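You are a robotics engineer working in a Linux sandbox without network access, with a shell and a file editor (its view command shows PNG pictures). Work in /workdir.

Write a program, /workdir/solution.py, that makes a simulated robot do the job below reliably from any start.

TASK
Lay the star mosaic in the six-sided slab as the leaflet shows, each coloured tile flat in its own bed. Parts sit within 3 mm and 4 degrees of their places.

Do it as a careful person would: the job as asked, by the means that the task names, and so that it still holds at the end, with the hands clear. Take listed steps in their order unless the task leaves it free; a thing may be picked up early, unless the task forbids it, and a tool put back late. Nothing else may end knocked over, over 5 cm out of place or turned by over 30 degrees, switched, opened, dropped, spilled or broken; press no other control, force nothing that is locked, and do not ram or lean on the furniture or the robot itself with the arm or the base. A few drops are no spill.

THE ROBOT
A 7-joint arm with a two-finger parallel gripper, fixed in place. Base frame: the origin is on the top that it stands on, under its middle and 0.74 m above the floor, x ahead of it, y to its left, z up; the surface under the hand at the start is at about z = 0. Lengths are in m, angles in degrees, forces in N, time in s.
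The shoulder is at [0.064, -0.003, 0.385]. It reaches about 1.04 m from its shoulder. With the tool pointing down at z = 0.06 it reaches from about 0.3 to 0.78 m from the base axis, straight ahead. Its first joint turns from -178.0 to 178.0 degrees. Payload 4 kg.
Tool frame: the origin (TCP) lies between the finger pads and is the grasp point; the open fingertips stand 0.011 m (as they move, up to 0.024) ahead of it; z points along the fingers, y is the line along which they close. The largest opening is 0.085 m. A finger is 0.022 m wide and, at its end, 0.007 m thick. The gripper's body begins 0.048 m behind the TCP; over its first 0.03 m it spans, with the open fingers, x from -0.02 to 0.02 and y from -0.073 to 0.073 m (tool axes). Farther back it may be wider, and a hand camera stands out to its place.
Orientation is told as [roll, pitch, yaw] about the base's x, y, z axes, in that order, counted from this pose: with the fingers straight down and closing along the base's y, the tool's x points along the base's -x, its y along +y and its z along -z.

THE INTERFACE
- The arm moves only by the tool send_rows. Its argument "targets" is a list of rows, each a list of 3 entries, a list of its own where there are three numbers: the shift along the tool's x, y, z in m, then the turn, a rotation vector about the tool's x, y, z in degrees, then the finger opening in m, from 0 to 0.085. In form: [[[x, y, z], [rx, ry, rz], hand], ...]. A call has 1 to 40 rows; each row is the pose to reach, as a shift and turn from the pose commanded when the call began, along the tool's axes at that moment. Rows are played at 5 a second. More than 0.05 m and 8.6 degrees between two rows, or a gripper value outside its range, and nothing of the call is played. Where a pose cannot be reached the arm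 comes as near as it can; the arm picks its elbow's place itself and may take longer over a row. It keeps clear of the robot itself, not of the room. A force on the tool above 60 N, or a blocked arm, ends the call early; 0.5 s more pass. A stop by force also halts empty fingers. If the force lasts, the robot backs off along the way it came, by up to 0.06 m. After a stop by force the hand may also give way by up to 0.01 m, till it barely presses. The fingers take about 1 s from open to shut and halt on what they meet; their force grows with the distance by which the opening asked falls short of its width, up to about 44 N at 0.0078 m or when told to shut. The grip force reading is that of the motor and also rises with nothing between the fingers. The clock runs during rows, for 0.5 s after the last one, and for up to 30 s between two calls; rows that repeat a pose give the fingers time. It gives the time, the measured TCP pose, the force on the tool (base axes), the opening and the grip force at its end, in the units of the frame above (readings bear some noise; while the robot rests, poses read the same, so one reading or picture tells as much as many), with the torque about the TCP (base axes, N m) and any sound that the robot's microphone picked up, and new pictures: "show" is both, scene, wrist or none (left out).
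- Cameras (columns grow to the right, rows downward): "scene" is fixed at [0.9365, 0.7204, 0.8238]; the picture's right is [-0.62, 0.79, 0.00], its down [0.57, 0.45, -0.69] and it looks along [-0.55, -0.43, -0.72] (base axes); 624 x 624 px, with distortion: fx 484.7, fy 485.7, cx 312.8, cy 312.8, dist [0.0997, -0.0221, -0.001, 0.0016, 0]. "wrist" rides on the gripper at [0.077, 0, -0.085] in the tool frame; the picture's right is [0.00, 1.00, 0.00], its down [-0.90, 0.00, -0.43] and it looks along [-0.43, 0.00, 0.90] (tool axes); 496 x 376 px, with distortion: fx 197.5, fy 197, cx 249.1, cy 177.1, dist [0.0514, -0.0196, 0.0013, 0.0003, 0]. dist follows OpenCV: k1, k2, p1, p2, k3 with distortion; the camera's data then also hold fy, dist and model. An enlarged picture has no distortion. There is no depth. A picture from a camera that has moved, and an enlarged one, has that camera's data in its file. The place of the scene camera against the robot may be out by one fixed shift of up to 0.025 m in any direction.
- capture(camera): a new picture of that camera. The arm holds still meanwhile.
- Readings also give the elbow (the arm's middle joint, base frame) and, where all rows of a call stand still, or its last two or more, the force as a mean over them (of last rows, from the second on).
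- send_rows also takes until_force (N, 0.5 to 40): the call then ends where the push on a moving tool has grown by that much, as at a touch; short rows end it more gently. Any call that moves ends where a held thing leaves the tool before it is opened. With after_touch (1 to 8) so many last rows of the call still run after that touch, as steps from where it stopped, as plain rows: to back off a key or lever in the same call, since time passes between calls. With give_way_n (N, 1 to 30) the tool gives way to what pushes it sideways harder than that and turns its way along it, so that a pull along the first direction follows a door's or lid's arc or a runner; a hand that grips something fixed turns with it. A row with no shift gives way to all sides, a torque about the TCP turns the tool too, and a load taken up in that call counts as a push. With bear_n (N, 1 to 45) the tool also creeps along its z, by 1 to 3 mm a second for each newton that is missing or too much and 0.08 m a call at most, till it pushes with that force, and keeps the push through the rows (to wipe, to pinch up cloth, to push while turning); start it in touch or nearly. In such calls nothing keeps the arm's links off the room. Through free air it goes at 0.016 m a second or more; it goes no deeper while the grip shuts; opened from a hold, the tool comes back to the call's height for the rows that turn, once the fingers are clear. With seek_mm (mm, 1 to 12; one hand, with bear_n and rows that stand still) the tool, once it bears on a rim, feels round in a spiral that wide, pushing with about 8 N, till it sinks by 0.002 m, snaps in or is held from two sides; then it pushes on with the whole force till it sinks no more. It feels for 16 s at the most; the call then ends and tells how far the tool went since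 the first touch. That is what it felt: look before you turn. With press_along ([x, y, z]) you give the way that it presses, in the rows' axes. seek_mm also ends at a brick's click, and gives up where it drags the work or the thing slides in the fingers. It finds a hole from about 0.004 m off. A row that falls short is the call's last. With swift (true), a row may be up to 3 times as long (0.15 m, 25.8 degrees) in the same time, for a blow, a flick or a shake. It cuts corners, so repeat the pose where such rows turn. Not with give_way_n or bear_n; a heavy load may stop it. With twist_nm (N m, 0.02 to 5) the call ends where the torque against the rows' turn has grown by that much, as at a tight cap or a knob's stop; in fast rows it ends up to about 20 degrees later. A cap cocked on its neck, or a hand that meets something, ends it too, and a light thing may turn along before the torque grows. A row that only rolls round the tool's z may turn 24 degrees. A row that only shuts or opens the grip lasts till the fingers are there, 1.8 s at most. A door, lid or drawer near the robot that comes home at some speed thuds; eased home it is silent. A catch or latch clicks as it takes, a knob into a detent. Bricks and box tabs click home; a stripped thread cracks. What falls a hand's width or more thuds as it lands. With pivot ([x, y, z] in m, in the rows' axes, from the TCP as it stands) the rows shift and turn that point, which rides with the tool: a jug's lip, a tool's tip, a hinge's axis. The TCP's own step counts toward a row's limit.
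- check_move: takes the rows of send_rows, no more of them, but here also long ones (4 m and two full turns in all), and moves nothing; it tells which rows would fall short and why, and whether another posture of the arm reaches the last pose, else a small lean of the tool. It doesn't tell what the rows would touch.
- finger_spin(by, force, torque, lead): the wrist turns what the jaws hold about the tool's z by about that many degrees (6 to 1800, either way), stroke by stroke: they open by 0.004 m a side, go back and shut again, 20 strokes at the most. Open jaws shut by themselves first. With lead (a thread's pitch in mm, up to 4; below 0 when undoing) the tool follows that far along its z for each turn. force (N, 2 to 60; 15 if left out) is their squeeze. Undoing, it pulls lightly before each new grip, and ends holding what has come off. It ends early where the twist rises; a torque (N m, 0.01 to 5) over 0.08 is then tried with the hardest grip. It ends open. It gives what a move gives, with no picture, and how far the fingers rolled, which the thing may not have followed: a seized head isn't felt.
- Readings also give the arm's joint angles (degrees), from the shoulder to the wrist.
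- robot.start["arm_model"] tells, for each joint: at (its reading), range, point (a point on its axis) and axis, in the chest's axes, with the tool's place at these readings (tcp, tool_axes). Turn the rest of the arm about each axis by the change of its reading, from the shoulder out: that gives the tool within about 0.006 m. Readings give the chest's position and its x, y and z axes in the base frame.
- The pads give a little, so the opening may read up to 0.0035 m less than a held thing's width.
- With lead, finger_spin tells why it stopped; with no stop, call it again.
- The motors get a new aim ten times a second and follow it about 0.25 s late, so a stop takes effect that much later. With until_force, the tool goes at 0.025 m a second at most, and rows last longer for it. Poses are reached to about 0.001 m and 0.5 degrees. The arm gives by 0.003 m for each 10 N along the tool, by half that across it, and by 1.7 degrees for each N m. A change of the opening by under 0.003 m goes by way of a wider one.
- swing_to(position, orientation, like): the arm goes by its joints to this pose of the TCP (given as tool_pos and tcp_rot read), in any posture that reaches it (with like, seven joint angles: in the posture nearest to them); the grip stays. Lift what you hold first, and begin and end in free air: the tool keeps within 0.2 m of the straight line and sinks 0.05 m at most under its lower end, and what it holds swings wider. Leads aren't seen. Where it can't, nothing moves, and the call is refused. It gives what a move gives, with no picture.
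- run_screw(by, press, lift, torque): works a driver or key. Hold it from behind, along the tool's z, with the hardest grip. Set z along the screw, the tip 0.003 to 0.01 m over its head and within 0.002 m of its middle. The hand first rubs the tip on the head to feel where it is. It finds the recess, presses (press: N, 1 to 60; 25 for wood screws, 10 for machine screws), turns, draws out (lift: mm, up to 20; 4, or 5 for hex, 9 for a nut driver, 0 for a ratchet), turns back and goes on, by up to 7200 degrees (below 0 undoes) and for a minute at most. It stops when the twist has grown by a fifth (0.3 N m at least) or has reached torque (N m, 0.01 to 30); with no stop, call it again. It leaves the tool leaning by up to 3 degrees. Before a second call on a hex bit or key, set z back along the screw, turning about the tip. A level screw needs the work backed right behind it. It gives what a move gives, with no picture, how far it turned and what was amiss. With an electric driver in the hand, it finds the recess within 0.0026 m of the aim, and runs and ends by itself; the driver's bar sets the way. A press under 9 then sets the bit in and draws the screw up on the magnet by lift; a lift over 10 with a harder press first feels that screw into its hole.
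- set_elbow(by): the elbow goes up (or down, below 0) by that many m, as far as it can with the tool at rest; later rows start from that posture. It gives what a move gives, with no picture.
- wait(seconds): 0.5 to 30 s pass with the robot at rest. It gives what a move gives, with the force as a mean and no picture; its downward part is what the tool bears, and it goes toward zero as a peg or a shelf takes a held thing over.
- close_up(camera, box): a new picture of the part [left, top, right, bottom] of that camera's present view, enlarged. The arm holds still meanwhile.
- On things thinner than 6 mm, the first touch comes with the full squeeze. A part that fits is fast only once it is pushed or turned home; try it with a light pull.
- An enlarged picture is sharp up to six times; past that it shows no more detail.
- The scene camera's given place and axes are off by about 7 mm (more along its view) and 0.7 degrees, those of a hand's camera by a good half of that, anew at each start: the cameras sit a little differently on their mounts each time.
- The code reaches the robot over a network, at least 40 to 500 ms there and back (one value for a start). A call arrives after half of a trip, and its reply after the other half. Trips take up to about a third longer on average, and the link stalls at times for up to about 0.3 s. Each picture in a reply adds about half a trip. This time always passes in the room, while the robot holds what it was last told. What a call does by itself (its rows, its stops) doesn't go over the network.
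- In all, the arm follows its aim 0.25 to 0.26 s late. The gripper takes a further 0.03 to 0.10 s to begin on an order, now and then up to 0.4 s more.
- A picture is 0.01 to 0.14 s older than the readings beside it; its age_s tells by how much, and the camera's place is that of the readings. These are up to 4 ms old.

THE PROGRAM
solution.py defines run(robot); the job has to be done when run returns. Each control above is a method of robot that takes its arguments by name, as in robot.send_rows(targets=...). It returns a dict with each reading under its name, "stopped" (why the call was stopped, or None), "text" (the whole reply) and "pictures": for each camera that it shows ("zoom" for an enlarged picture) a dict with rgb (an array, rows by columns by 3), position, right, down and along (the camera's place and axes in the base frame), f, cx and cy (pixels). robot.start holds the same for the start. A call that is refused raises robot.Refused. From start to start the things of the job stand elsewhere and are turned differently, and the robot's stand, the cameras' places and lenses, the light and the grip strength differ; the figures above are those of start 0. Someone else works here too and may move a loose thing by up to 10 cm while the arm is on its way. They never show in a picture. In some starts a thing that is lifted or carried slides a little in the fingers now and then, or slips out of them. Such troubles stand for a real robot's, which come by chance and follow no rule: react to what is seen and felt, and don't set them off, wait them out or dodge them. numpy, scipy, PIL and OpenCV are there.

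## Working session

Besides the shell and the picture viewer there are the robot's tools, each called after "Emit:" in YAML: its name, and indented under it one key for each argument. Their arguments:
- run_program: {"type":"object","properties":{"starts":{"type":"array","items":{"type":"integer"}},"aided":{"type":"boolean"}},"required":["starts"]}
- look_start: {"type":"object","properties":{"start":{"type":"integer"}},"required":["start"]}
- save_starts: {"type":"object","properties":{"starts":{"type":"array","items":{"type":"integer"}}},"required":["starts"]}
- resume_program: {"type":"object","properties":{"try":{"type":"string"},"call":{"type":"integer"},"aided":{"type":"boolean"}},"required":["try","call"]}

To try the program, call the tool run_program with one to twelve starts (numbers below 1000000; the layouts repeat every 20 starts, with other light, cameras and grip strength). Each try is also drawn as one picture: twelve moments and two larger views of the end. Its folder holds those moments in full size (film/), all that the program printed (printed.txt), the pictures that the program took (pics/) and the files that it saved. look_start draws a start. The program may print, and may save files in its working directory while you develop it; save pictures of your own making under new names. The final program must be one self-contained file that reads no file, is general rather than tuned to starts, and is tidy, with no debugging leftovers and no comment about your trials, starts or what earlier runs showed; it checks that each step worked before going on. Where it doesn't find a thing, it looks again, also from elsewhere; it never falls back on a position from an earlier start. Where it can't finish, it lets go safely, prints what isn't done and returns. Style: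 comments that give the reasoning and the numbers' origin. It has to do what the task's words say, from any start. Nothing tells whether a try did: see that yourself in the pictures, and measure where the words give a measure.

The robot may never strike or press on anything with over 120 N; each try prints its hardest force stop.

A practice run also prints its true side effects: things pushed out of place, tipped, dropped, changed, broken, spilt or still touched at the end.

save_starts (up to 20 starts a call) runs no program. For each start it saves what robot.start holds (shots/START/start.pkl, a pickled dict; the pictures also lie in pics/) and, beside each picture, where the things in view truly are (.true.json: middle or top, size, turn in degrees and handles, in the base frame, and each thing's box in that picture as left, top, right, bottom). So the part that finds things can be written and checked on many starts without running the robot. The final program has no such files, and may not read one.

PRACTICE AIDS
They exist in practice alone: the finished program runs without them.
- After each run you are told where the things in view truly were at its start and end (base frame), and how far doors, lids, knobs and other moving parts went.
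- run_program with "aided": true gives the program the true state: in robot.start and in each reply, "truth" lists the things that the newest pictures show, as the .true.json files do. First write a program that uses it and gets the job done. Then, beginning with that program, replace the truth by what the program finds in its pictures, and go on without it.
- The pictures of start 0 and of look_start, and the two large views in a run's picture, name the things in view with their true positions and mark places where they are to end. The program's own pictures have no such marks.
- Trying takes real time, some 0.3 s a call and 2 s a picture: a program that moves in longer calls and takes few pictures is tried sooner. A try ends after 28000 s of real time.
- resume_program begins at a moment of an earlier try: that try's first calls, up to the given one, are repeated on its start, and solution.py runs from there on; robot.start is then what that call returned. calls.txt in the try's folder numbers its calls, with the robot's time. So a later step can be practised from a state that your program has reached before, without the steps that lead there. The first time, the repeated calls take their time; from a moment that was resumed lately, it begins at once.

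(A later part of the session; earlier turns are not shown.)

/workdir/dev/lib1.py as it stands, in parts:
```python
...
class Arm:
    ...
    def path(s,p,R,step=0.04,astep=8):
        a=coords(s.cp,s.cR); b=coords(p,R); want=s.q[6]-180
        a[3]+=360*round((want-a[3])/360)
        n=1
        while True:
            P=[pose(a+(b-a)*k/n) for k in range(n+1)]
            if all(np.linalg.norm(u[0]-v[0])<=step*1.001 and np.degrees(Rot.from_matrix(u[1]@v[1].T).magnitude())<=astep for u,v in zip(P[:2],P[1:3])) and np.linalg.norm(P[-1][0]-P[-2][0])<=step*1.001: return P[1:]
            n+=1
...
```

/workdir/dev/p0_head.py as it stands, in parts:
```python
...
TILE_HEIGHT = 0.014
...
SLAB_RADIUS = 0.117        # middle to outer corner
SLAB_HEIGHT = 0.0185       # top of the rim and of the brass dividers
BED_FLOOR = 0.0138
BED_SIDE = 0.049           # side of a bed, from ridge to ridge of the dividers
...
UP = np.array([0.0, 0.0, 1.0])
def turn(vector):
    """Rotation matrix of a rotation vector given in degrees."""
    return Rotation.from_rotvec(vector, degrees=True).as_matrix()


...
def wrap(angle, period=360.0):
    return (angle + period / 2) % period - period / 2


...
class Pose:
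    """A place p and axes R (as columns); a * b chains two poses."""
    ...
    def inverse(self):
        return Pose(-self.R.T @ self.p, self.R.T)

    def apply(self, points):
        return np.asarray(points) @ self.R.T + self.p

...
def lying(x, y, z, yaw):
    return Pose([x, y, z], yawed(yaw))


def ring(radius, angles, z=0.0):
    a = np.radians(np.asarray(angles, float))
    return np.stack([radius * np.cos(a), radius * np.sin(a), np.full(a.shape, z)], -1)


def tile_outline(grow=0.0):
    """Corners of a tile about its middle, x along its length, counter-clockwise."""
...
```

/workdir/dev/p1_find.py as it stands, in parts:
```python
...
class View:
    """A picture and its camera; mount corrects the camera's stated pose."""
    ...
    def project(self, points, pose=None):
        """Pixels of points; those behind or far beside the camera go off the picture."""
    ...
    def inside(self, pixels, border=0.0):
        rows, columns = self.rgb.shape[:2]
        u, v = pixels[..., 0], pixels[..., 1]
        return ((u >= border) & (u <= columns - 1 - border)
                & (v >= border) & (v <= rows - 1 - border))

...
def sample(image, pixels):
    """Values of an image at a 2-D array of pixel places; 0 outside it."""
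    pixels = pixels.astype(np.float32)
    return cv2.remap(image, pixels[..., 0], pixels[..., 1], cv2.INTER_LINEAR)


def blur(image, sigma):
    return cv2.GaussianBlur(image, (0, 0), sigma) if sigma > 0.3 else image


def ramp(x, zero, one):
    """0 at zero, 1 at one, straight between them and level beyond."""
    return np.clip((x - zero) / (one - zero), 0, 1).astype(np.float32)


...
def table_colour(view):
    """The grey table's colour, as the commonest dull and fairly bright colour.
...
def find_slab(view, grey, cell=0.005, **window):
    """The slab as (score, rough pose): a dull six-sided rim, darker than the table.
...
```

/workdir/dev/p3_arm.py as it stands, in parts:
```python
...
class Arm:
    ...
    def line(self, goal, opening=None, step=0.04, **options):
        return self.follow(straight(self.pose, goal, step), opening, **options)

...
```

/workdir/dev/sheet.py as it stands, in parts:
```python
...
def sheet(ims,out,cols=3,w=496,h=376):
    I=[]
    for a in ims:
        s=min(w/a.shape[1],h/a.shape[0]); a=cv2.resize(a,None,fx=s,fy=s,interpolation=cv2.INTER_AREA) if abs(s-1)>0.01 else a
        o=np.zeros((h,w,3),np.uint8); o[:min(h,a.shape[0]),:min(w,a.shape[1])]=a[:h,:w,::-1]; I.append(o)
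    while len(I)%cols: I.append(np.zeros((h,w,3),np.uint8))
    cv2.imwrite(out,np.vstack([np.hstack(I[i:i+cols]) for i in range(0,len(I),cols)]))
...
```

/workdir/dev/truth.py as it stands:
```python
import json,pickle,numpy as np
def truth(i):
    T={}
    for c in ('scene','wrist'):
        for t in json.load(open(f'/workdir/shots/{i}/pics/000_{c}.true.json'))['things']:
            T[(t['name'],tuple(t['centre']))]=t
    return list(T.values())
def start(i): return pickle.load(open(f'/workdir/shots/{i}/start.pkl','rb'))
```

View /workdir/view/a.png

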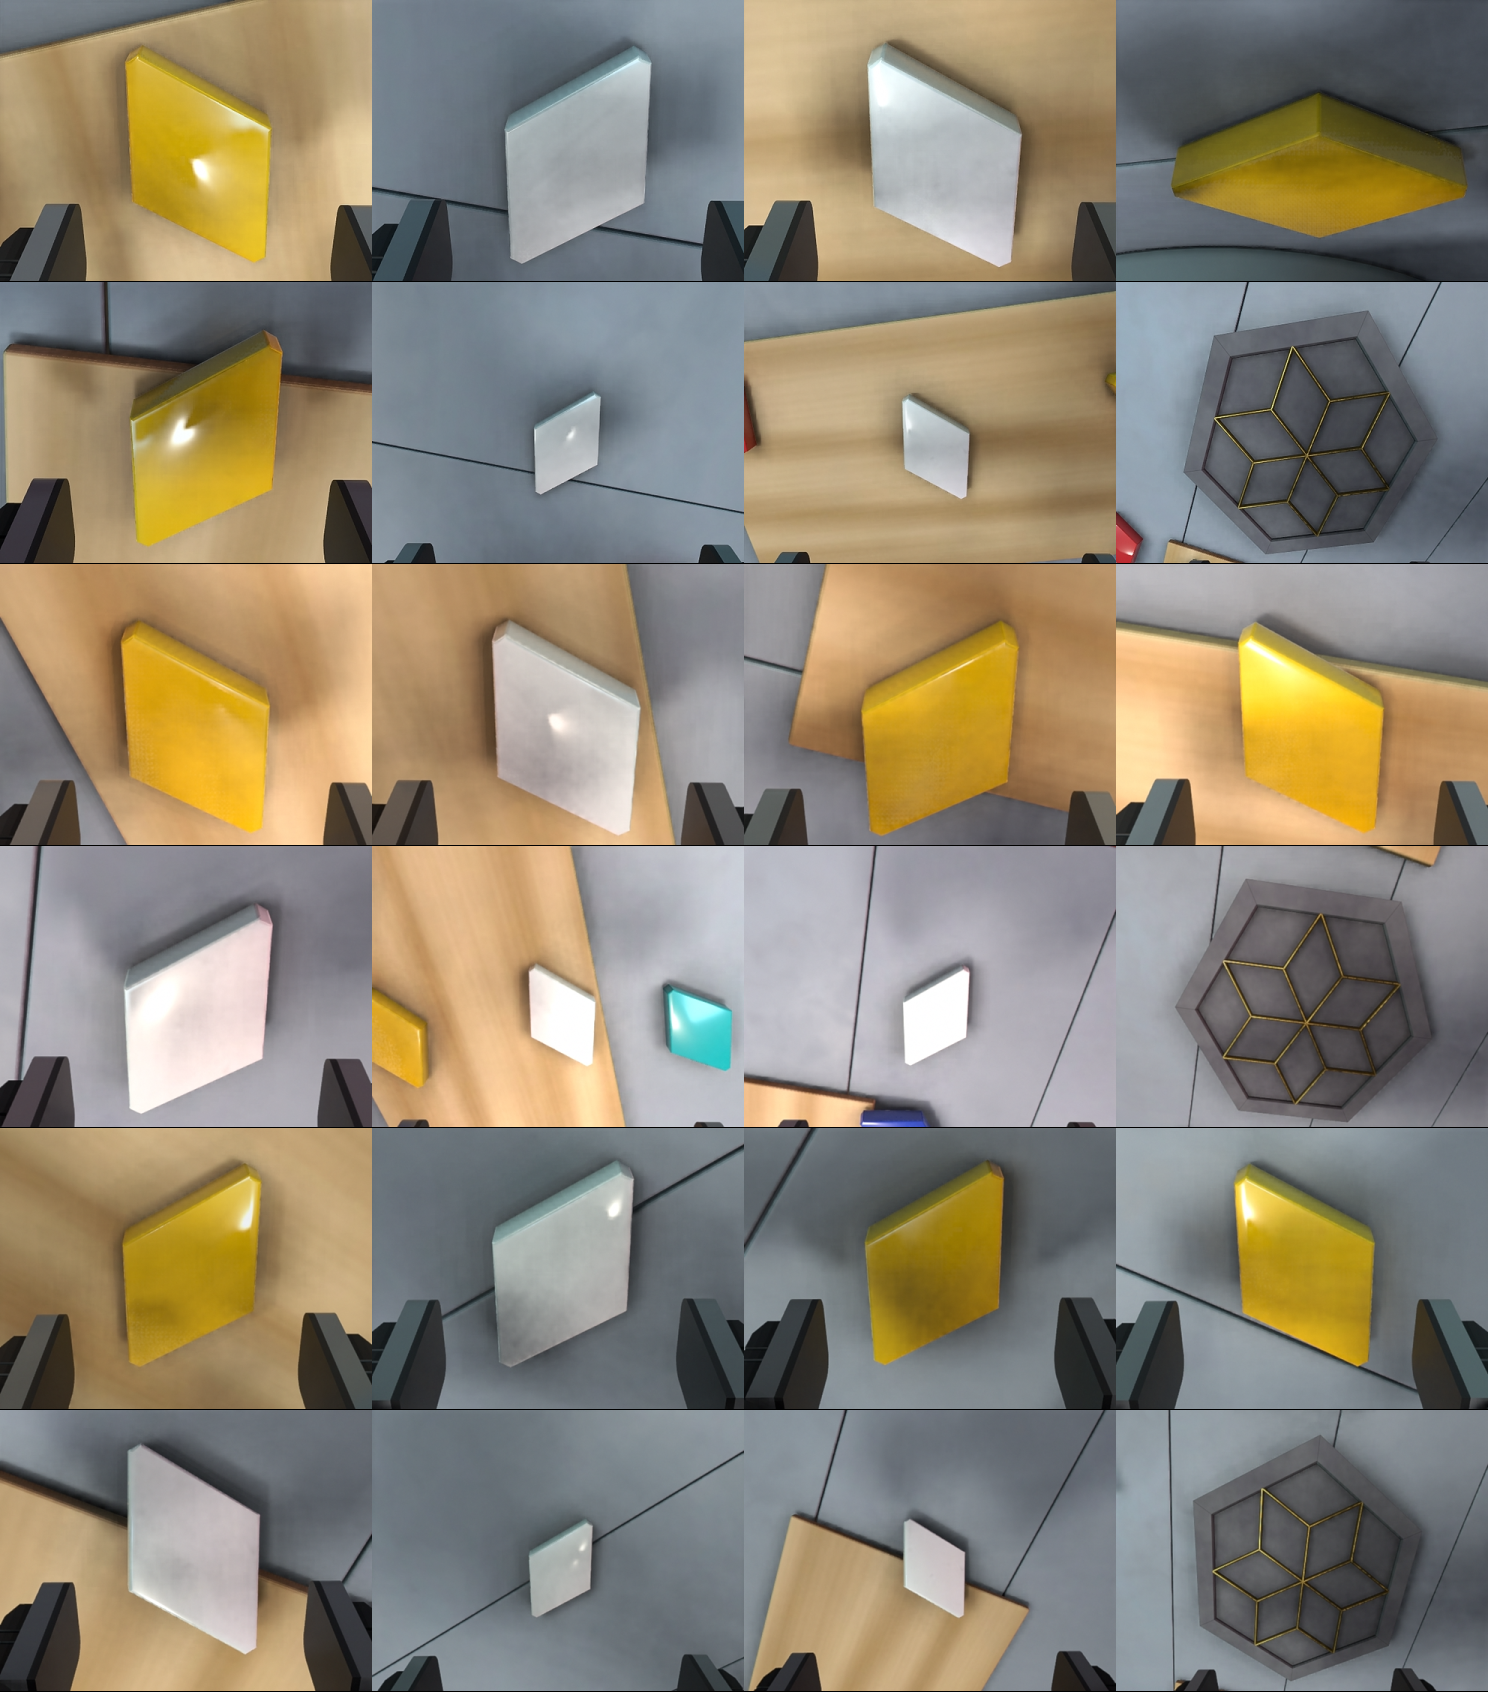

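```bash
cd /workdir && cat > dev/p2_fit.py <<'EOF'
# ------------------------------------------------------ fitting shapes to edges
class Marks:
    """Points on a model's edges and where one picture shows those edges."""

    def __init__(self, view, image, pose, points, tangents, outwards, reach, kind, span=0.002):
        """Searches up to reach (m) across each edge, averaging span (m) along it.

        kind is "step" for any change of colour, "fall" for a drop of the image
        going outward, and "line" for the middle of a bright stripe.
        """
        self.view, self.points = view, points
        placed = pose.apply(points)
        pixels = view.project(placed)
        along = view.project(placed + span * tangents @ pose.R.T) - pixels
        normals = along[:, ::-1] * [1, -1] / (np.linalg.norm(along, axis=1, keepdims=True) + 1e-9)
        out = view.project(placed + 0.001 * outwards @ pose.R.T) - pixels
        self.normals = normals * np.where((normals * out).sum(1) < 0, -1, 1)[:, None]
        self.scale = np.linalg.norm(placed - view.pose.p, axis=1) / view.f[0]
        limit = max(reach / self.scale.mean(), 1.5)
        step = max(0.5, limit / 16)
        offsets = step * np.arange(-round(limit / step) - 3, round(limit / step) + 4)
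        grid = (pixels[:, None, None] + offsets[None, :, None, None] * self.normals[:, None, None]
                + np.linspace(-1, 1, 7)[None, None, :, None] * along[:, None, None])
        profile = sample(image, grid.reshape(len(points), -1, 2))
        profile = profile.reshape(*grid.shape[:3], -1).mean(2)
        slope = (profile[:, 4:] - profile[:, :-4])
        if kind == "line":
            wide = max(1, round(0.001 / self.scale.mean() / step))
            strength = cv2.GaussianBlur(profile[..., 0], (6 * wide + 1, 1), wide)[:, 2:-2]
            strength = strength - strength.min(1, keepdims=True)
        else:
            strength = np.linalg.norm(slope, axis=2) if kind == "step" else -slope[..., 0]
        offsets = offsets[2:-2]
        left, middle, right = strength[:, :-2], strength[:, 1:-1], strength[:, 2:]
        merit = middle * (middle >= left) * (middle > right) * np.exp(-0.7 * (offsets[1:-1] / limit) ** 2)
        k = merit.argmax(1)
        a, b, c = (part[np.arange(len(points)), k] for part in (left, middle, right))
        shift = offsets[k + 1] + step * np.clip(0.5 * (a - c) / np.minimum(a - 2 * b + c, -1e-9), -0.5, 0.5)
        self.found = pixels + shift[:, None] * self.normals
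        self.visible = view.inside(pixels, 2) & view.inside(self.found, 2)
        self.strength = b * (merit.max(1) > 0) * self.visible
        self.weights = np.ones(len(points))

    def weigh(self, faint, clear, factor=1.0):
        self.weights = ramp(self.strength, faint, clear) * factor
        return self

    def misses(self, pose, camera=None):
        """How far (m) each model point lies from its edge, for these poses."""
        pixels = self.view.project(pose.apply(self.points), camera)
        return ((pixels - self.found) * self.normals).sum(1) * self.scale

    def agreement(self, pose, tolerance=0.0005):
        """Number of points with a clear edge right at them, and number in view."""
        close = np.abs(self.misses(pose)) < np.maximum(tolerance, self.scale)
        return np.array([(close & (self.weights > 0.25 * self.weights.max())).sum(), self.visible.sum()])


def robust_fit(misses, size, scale, stiffness):
    """Gauss-Newton steps from zero with Cauchy weights, so stray edges count little.

    misses(x) gives residuals and their weights; stiffness pulls each x to zero.
    """
    x = np.zeros(size)
    for _ in range(4):
        residuals, weights = misses(x)
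        jacobian = np.array([misses(x + 1e-2 * unit)[0] - residuals for unit in np.eye(size)]).T / 1e-2
        weights = weights / (1 + (residuals / scale) ** 2) / scale ** 2
        normal = jacobian.T @ (weights[:, None] * jacobian) + np.diag(stiffness)
        x -= np.linalg.solve(normal, jacobian.T @ (weights * residuals) + stiffness * x)
    return x


def nudged(pose, x):
    """The pose shifted by x[:3] mm and turned by x[3:] degrees, in its own axes."""
    return pose * Pose(x[:3] / 1000, turn(x[3:6]))


def refit(pose, marks, scale, freedom):
    """The pose that best suits the marks; freedom is the likely change in mm and degrees."""
    weights = np.concatenate([m.weights for m in marks])

    def misses(x):
        trial = nudged(pose, x)
        return np.concatenate([m.misses(trial) for m in marks]), weights

    return nudged(pose, robust_fit(misses, 6, scale, 1 / np.square(freedom)))


def points_along(a, b, spacing):
    count = max(1, round(np.linalg.norm(b - a) / spacing))
    return a + np.outer((np.arange(count) + 0.5) / count, b - a)


BEVEL = 0.0005      # rounding of a tile's edges


def tile_edges(eye):
    """A tile's edges as seen from eye (tile axes).

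    Gives points, tangents, outward directions, whether each is part of the
    outline against the background, and whether it borders the top face.
    """
    corners = tile_outline(-BEVEL)
    lift = UP * (TILE_HEIGHT / 2 - BEVEL)
    sides = [np.cross(b - a, UP) / np.linalg.norm(b - a) for a, b in zip(corners, np.roll(corners, -1, 0))]
    edges = []
    for k, side in enumerate(sides):
        a, b = corners[k], corners[(k + 1) % 6]
        edges += [(a + lift, b + lift, side, UP), (a - lift, b - lift, side, -UP),
                  (a - lift, a + lift, side, sides[k - 1])]
    rows = []
    for a, b, first, second in edges:
        sight = eye - (a + b) / 2
        sight /= np.linalg.norm(sight)
        facing = np.array([first @ sight, second @ sight])
        on_top = second[2] > 0.5
        outline = facing.min() < 0 < facing.max()
        # A side seen at a glancing angle is too thin to tell its two edges apart.
        if not (outline or (on_top and facing.min() > 0.06)):
            continue
        tangent = (b - a) / np.linalg.norm(b - a)
        outward = np.cross(tangent, sight)
        outward *= np.sign(outward @ (first + second if outline else first)) / np.linalg.norm(outward)
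        bulge = outward if outline else (first + second) / np.sqrt(2)
        for point in points_along(a, b, 0.0045):
            rows.append((*(point + BEVEL * bulge), *tangent, *outward, outline, on_top))
    rows = np.array(rows)
    return rows[:, :3], rows[:, 3:6], rows[:, 6:9], rows[:, 9] > 0, rows[:, 10] > 0


def tile_image(view, colour, grey):
    """An image that is high on a tile of this colour and lower around it."""
    rgb = blur(view.rgb, 1.0) / grey
    red, green, blue = cv2.split(rgb)
    if colour == "white":
        return np.log(rgb.min(-1) + 0.15).astype(np.float32)
    excess = {"yellow": 0.25 * red + 0.75 * green - blue, "red": red - 1.3 * green + 0.3 * blue,
              "blue": blue - (red + green) / 2, "teal": (green + blue) / 2 - red}[colour]
    return (excess / (rgb.max(-1) + 0.25)).astype(np.float32)


class TileFit:
    """Fits a tile's full pose to one or more enlarged pictures."""

    def __init__(self, views, colour, grey, hidden=None):
        self.views, self.colour, self.hidden = views, colour, hidden
        self.own = [tile_image(view, colour, grey) for view in views]
        # On a log scale an edge is as strong in shadow as in light.
        self.logs = [np.log(blur(view.rgb, 0.8) + 25) for view in views]

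    def marks(self, pose, reach, rough):
        found = []
        for view, own, logs in zip(self.views, self.own, self.logs):
            points, tangents, outwards, outline, on_top = tile_edges(pose.inverse().apply(view.pose.p))
            # The sides of a white tile are as grey as the table: its top is what stands out.
            chosen = (on_top if self.colour == "white" else outline) | (not rough)
            if self.hidden is not None:
                chosen = chosen & ~self.hidden(view, pose.apply(points))
            if not chosen.any():
                continue
            parts = points[chosen], tangents[chosen], outwards[chosen]
            if rough:
                found.append(Marks(view, own, pose, *parts, reach, "fall").weigh(0.01, 0.06))
            else:
                found.append(Marks(view, logs, pose, *parts, reach, "step")
                             .weigh(0.015, 0.08, np.where(outline[chosen], 1.0, 0.4)))
        return found

    def fit(self, pose, reach=0.006):
        """(Share of the edges in view that agree, pose), starting from a pose up to reach off."""
        stages = [(0.006, True, 1.0), (0.004, True, 2.0), (0.0025, True, 4.0), (0.0015, True, 8.0),
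                  (0.001, False, 8.0), (0.0007, False, 8.0), (0.0006, False, 8.0)]
        for search, rough, loose in stages:
            if search <= reach:
                marks = self.marks(pose, search, rough)
                if not marks:
                    return 0.0, pose
                pose = refit(pose, marks, search / 3, [9, 9, loose, loose, loose, 9])
        agreeing, in_view = sum(m.agreement(pose, 0.0004) for m in marks)
        return agreeing / max(in_view, 24), pose

    def best(self, guesses, reach=0.006):
        """The best fit from several guesses; a near-perfect one ends the search."""
        best = (0.0, None)
        for guess in guesses:
            best = max(best, self.fit(guess, reach), key=lambda result: result[0])
            if best[0] > 0.93:
                break
        return best


DIVIDER = np.array([[-0.0015, BED_FLOOR], [-0.0015, 0.0165], [0, SLAB_HEIGHT],
                    [0.0015, 0.0165], [0.0015, BED_FLOOR]])     # cross-section of a brass strip


def slab_marks(view, grey, slab, reach, hidden=None):
    """Marks on the slab's outer edge and on the middle of its brass dividers."""
    eye = slab.inverse().apply(view.pose.p)
    rim, brass = [], []
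    for angle in range(0, 360, 60):
        a, b = ring(SLAB_RADIUS, [angle, angle + 60], SLAB_HEIGHT)
        tangent, outward = (b - a) / SLAB_RADIUS, ring(1.0, angle + 30)
        # Where the outer wall is only just in view, its two edges run together.
        if not 0 < (eye - a) @ outward < 0.12 * eye[2]:
            rim += [(*point, *tangent, *outward) for point in points_along(a, b, 0.008)]
        hub = ring(BED_SIDE, angle, SLAB_HEIGHT)
        for end in (UP * SLAB_HEIGHT, *ring(BED_SIDE * np.sqrt(3), [angle - 30, angle + 30], SLAB_HEIGHT)):
            tangent = (end - hub) / BED_SIDE
            across = np.cross(tangent, UP)
            # Seen aslant, the strip's wall shows too and shifts the middle of the stripe.
            slant = (eye - hub) @ across / (eye[2] - SLAB_HEIGHT)
            seen = DIVIDER[:, 0] + (SLAB_HEIGHT - DIVIDER[:, 1]) * slant
            shift = across * (seen.min() + seen.max()) / 2
            brass += [(*(point + shift), *tangent, *across) for point in points_along(hub, end, 0.007)[1:-1]]
    rgb = blur(view.rgb, 0.8) / grey
    brassy = (rgb[..., 0] - rgb[..., 2]) / (rgb[..., 0] + rgb[..., 2] + 0.2)
    marks = []
    for rows, image, kind, faint, clear in ((rim, np.log(rgb + 0.15), "step", 0.015, 0.1),
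                                            (brass, brassy, "line", 0.02, 0.1)):
        rows = np.array(rows)
        if hidden is not None:
            rows = rows[~hidden(view, slab.apply(rows[:, :3]))]
        if len(rows):
            search = max(reach, 0.003) if kind == "line" else reach
            marks.append(Marks(view, image.astype(np.float32), slab, rows[:, :3], rows[:, 3:6],
                               rows[:, 6:], search, kind, 0.003).weigh(faint, clear))
    return marks


def fit_slab(view, grey, slab, reach, hidden=None):
    """(Share of the edges in view that agree, pose) of the slab, flat on the table."""
    for search in (0.012, 0.008, 0.005, 0.003, 0.0015, 0.001):
        if search <= reach:
            marks = slab_marks(view, grey, slab, search, hidden)
            slab = refit(slab, marks, search / 3, [20, 20, 1e-3, 1e-3, 1e-3, 10])
    agreeing, in_view = sum(m.agreement(slab) for m in marks)
    return agreeing / max(in_view, 40), slab


def calibrate(views, grey, slabs):
    """The hand camera's error on its mount, from views of the slab with the hand turned.

    The error turns with the hand while the slab stays put, which tells them
    apart. slabs holds the slab's apparent pose in each view. Gives the share of
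    edges that agree, the mount correction and the slab's pose.
    """
    mount, slab, poses = Pose([0, 0, 0]), slabs[0], slabs
    for search, scale in ((0.003, 0.004), (0.003, 0.001), (0.0015, 0.0005), (0.001, 0.0003)):
        marks = [m for view, pose in zip(views, poses) for m in slab_marks(view, grey, pose, search)]
        weights = np.concatenate([m.weights for m in marks])

        def unpack(x):
            return nudged(mount, x[:6]), nudged(slab, np.array([x[6], x[7], 0, 0, 0, x[8]]))

        def misses(x):
            trial_mount, trial_slab = unpack(x)
            return np.concatenate([m.misses(trial_slab, m.view.stated * trial_mount) for m in marks]), weights

        mount, slab = unpack(robust_fit(misses, 9, scale, 1 / np.square([9, 9, 9, 1, 1, 1, 30, 30, 10])))
        poses = [slab] * len(views)
        for view in views:
            view.pose = view.stated * mount
    agreeing, in_view = sum(m.agreement(slab) for m in marks)
    return agreeing / max(in_view, 1), mount, slab


EOF
cat > dev/load.py <<'EOF'
import sys,time,pickle,glob; sys.path.insert(0,'/workdir/dev')
from truth import *; from sheet import sheet
for f in ('p0_head','p1_find','p2_fit','p3_arm'): exec(open(f'/workdir/dev/{f}.py').read())
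np.set_printoptions(suppress=True,linewidth=200)
def draw(view,marks,pose):
    im=view.rgb.astype(np.uint8).copy()
    for m in marks:
        for p,q,w in zip(view.project(pose.apply(m.points)),m.found,m.weights):
            if abs(p).max()<2000:
                cv2.circle(im,tuple((p*16).astype(int)),20,(0,255,0) if w>0.2 else (255,0,255),-1,cv2.LINE_AA,4)
                if abs(q).max()<2000: cv2.line(im,tuple((p*16).astype(int)),tuple((q*16).astype(int)),(255,0,0),1,cv2.LINE_AA,4)
    return im
def calib_log(L,n=None):
    W=[l for l in L if l['tag']=='wide']
    V=[View(l['pic']) for l in L if l['tag']=='slab'][:n]
    g=table_colour(View(W[0]['pic'])) if W else table_colour(V[0])
    ts=[t for l in L for t in (l['truth'] or []) if 'slab' in t['name']][0]; c=np.array(ts['centre'])
    S=[]
    for v in V:
        sc,s=find_slab(v,g,cell=0.004,low=c-0.2,high=c+0.2); s=lying(*s.p,ts['yaw']+wrap(s.yaw-ts['yaw'],60)); q,s=fit_slab(v,g,s,0.012); S.append(s)
    q,mount,slab=calibrate(V,g,S)
    return V,g,q,mount,slab,ts
EOF
cat > dev/t_cal.py <<'EOF'
exec(open('/workdir/dev/load.py').read())
ims=[]
for run in sys.argv[1:]:
    L=pickle.load(open(f'runs/{run}/log.pkl','rb'))
    t0=time.time(); V,g,q,mount,slab,ts=calib_log(L)
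    print(run,'q %.2f'%q,(mount.p*1000).round(1),Rotation.from_matrix(mount.R).as_rotvec(degrees=True).round(2),'slab',((slab.p-ts['centre'])*1000)[:2].round(1),round(wrap(slab.yaw-ts['yaw']),2),'%.1fs'%(time.time()-t0))
    for v in V:
        M=slab_marks(v,g,slab,0.0015); qq,s=fit_slab(v,g,slab,0.003)
        print('    rim mean/sd, brass sd',[(round(np.median(m.misses(slab)[m.weights>.3])*1000,2),round(np.std(m.misses(slab)[m.weights>.3])*1000,2)) for m in M].__repr__().replace('np.float64',''),'own fit %.2f'%qq,((s.p-slab.p)*1000).round(2)[:2],round(s.yaw-slab.yaw,2))
    ims.append(draw(v,M,slab))
sheet(ims,'view/a.png',2,744,564)
EOF
python3 dev/t_cal.py 004_start8 006_start6 006_start7 006_start17
```

```text
004_start8 q 0.71 [-2.  -1.1  4. ] [-0.15  0.2  -0.51] slab [-0.1 -0.2] 0.52 2.4s
    rim mean/sd, brass sd [((0.12), (0.18)), ((-0.0), (0.66))] own fit 0.73 [-0.03 -0.17] -0.01
    rim mean/sd, brass sd [((0.05), (0.13)), ((-0.01), (0.62))] own fit 0.74 [-0.09 -0.06] 0.01
    rim mean/sd, brass sd [((0.11), (0.21)), ((0.03), (0.68))] own fit 0.74 [0.01 0.11] -0.0
    rim mean/sd, brass sd [((0.07), (0.35)), ((0.02), (0.65))] own fit 0.66 [0.03 0.06] 0.02
    rim mean/sd, brass sd [((-0.05), (0.21)), ((-0.0), (0.63))] own fit 0.72 [-0.02  0.1 ] 0.01
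    rim mean/sd, brass sd [((0.08), (0.32)), ((-0.02), (0.64))] own fit 0.65 [ 0.23 -0.04] 0.02
006_start6 q 0.71 [-1.4 -1.   2.9] [ 0.01 -0.53  0.2 ] slab [-1.   0.6] -0.43 1.1s
    rim mean/sd, brass sd [((-0.03), (0.28)), ((0.02), (0.72))] own fit 0.69 [ 0.01 -0.03] -0.01
    rim mean/sd, brass sd [((0.05), (0.27)), ((-0.01), (0.68))] own fit 0.73 [-0.04  0.01] 0.0
    rim mean/sd, brass sd [((0.12), (0.33)), ((-0.01), (0.67))] own fit 0.67 [0.04 0.03] 0.01
006_start7 q 0.70 [-3.8 -2.9 -1.4] [-0.22  1.17 -2.82] slab [0.3 1. ] 2.96 0.9s
    rim mean/sd, brass sd [((-0.02), (0.26)), ((-0.01), (0.74))] own fit 0.66 [-0.03  0.03] -0.01
    rim mean/sd, brass sd [((-0.02), (0.17)), ((-0.02), (0.71))] own fit 0.71 [0.05 0.  ] 0.02
    rim mean/sd, brass sd [((0.2), (0.33)), ((0.01), (0.75))] own fit 0.70 [-0.07 -0.06] 0.0
006_start17 q 0.64 [-1.8 -7.7 -6.8] [-2.72  1.   -1.85] slab [0.8 1.5] 2.53 1.2s
    rim mean/sd, brass sd [((0.16), (0.78)), ((0.04), (0.38))] own fit 0.65 [ 0.1  -0.09] -0.03
    rim mean/sd, brass sd [((0.19), (0.84)), ((0.06), (0.38))] own fit 0.62 [-0.12 -0.04] 0.03
    rim mean/sd, brass sd [((0.09), (0.89)), ((-0.0), (0.36))] own fit 0.68 [0.09 0.06] -0.01
```

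```bash
cd /workdir && for s in 0.0495 0.0500 0.0505; do sed -i "s/^BED_SIDE = [0-9.]* */BED_SIDE = $s          /" dev/p0_head.py; echo $s; python3 dev/t_cal.py 004_start8 006_start6 006_start17 | awk 'NR==1||NR==2||NR==8||NR==9||NR==12||NR==13'; done
```

```text
0.0495
004_start8 q 0.98 [-2.  -1.1  4. ] [-0.14  0.19 -0.45] slab [-0.1 -0.3] 0.46 3.1s
    rim mean/sd, brass sd [((0.17), (0.17)), ((0.04), (0.33))] own fit 1.00 [-0.02 -0.16] 0.02
006_start6 q 0.97 [-1.4 -0.9  3. ] [ 0.03 -0.55  0.26] slab [-1.   0.6] -0.5 1.8s
    rim mean/sd, brass sd [((-0.01), (0.28)), ((0.02), (0.34))] own fit 0.98 [ 0.01 -0.04] -0.01
006_start17 q 0.66 [-2.6 -4.6 -8.5] [-2.1   1.   -1.03] slab [0.8 1.5] 1.77 1.2s
    rim mean/sd, brass sd [((0.08), (0.87)), ((0.01), (0.34))] own fit 0.68 [ 0.19 -0.11] -0.02
0.0500
004_start8 q 0.98 [-1.9 -1.1  3.8] [-0.14  0.19 -0.48] slab [-0.1 -0.3] 0.5 2.6s
    rim mean/sd, brass sd [((0.05), (0.16)), ((0.02), (0.19))] own fit 0.99 [-0.01 -0.15] 0.04
006_start6 q 0.96 [-1.4 -1.1  2.7] [-0.01 -0.54  0.24] slab [-1.   0.6] -0.48 1.6s
    rim mean/sd, brass sd [((-0.06), (0.3)), ((-0.02), (0.05))] own fit 0.97 [ 0.02 -0.03] -0.02
006_start17 q 0.48 [-2.2 -7.5 -7.1] [-2.69  0.53  0.6 ] slab [0.5 1.7] -0.34 0.8s
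    rim mean/sd, brass sd [((0.02), (0.85)), ((-0.08), (0.9))] own fit 0.52 [ 0.5  -0.18] -0.0
0.0505
004_start8 q 0.93 [-1.9 -1.2  3.7] [-0.17  0.2  -0.56] slab [-0.1 -0.2] 0.58 2.5s
    rim mean/sd, brass sd [((0.0), (0.17)), ((-0.0), (0.45))] own fit 0.94 [-0.01 -0.13] -0.0
006_start6 q 0.96 [-1.5 -1.2  2.6] [-0.04 -0.47  0.07] slab [-1.   0.6] -0.29 1.3s
    rim mean/sd, brass sd [((-0.12), (0.3)), ((0.02), (0.37))] own fit 0.96 [ 0.02 -0.02] -0.01
006_start17 q 0.36 [-4.1  3.9 -5.7] [-0.15  1.34 -0.98] slab [-1.4  1.9] 1.69 0.8s
    rim mean/sd, brass sd [((0.05), (0.51)), ((0.1), (1.54))] own fit 0.38 [0.42 0.36] 0.18
```

```bash
cd /workdir && sed -i "s/^BED_SIDE = [0-9.]* */BED_SIDE = 0.050           /" dev/p0_head.py; cat > /tmp/t.py <<'EOF'
exec(open('/workdir/dev/load.py').read())
L=pickle.load(open('runs/006_start17/log.pkl','rb'))
V=[View(l['pic']) for l in L if l['tag']=='slab']; g=table_colour(View([l for l in L if l['tag']=='wide'][0]['pic']))
c=np.array([0.346,-0.071,0]); ims=[]
for v in V:
    sc,s=find_slab(v,g,cell=0.004,low=c-0.2,high=c+0.2); q,s2=fit_slab(v,g,s,0.012); print(sc,s.p,s.yaw,q,s2.p,s2.yaw,v.pose.p,v.f)
    ims.append(draw(v,slab_marks(v,g,s2,0.002),s2))
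sheet(ims,'view/a.png',3)
EOF
python3 /tmp/t.py; head -5 runs/006_start17/printed.txt
```

```text
0.3576650619506836 [ 0.334 -0.067  0.   ] 28.0 0.12777777777777777 [ 0.33264904 -0.06759769  0.        ] 34.595651512814605 [ 0.3126 -0.121   0.26  ] [350.6 350.6]
0.35760223865509033 [ 0.338 -0.067  0.   ] 48.00000000000001 0.2722222222222222 [ 0.34955984 -0.06974798 -0.00000004] 47.95074390884789 [ 0.4065 -0.0836  0.2583] [358.9 358.9]
0.4453463554382324 [ 0.334 -0.063  0.   ] 48.00000000000001 0.3277777777777778 [ 0.34469991 -0.06536937 -0.00000002] 48.41123598225239 [ 0.3409 -0.0105  0.2594] [349. 349.]
  go [ -50.      0.36    0.33 -150.      0.      0.  ] True t 6.9 [-65  13 -18 107   4  60  25] elbow 0.7935 [-0.9 -0.2  0.2]
leaflet 0.8032981157302856 [0.534 0.27  0.   ] 43.99999999999999
  go [-1.1170e+01  3.0000e-01  1.8000e-01 -2.9277e+02  0.0000e+00  0.0000e+00] True t 12.8 [ -10   23    1  132   -1   25 -112] elbow 0.7729 [-1.7  0.3  0.7]
  go [-1.3800e+01  2.8000e-01  1.8000e-01 -1.8014e+02  0.0000e+00  0.0000e+00] True t 16.8 [-37  26 -30 134  30  26 -32] elbow 0.765 [ 0.5  0.6 -0.6]
  go [-16.82   0.3    0.18 -67.12   0.     0.  ] True t 20.9 [-60  40 -62 130  56  43  55] elbow 0.7093 [ 1.2 -0.5  0. ]
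```

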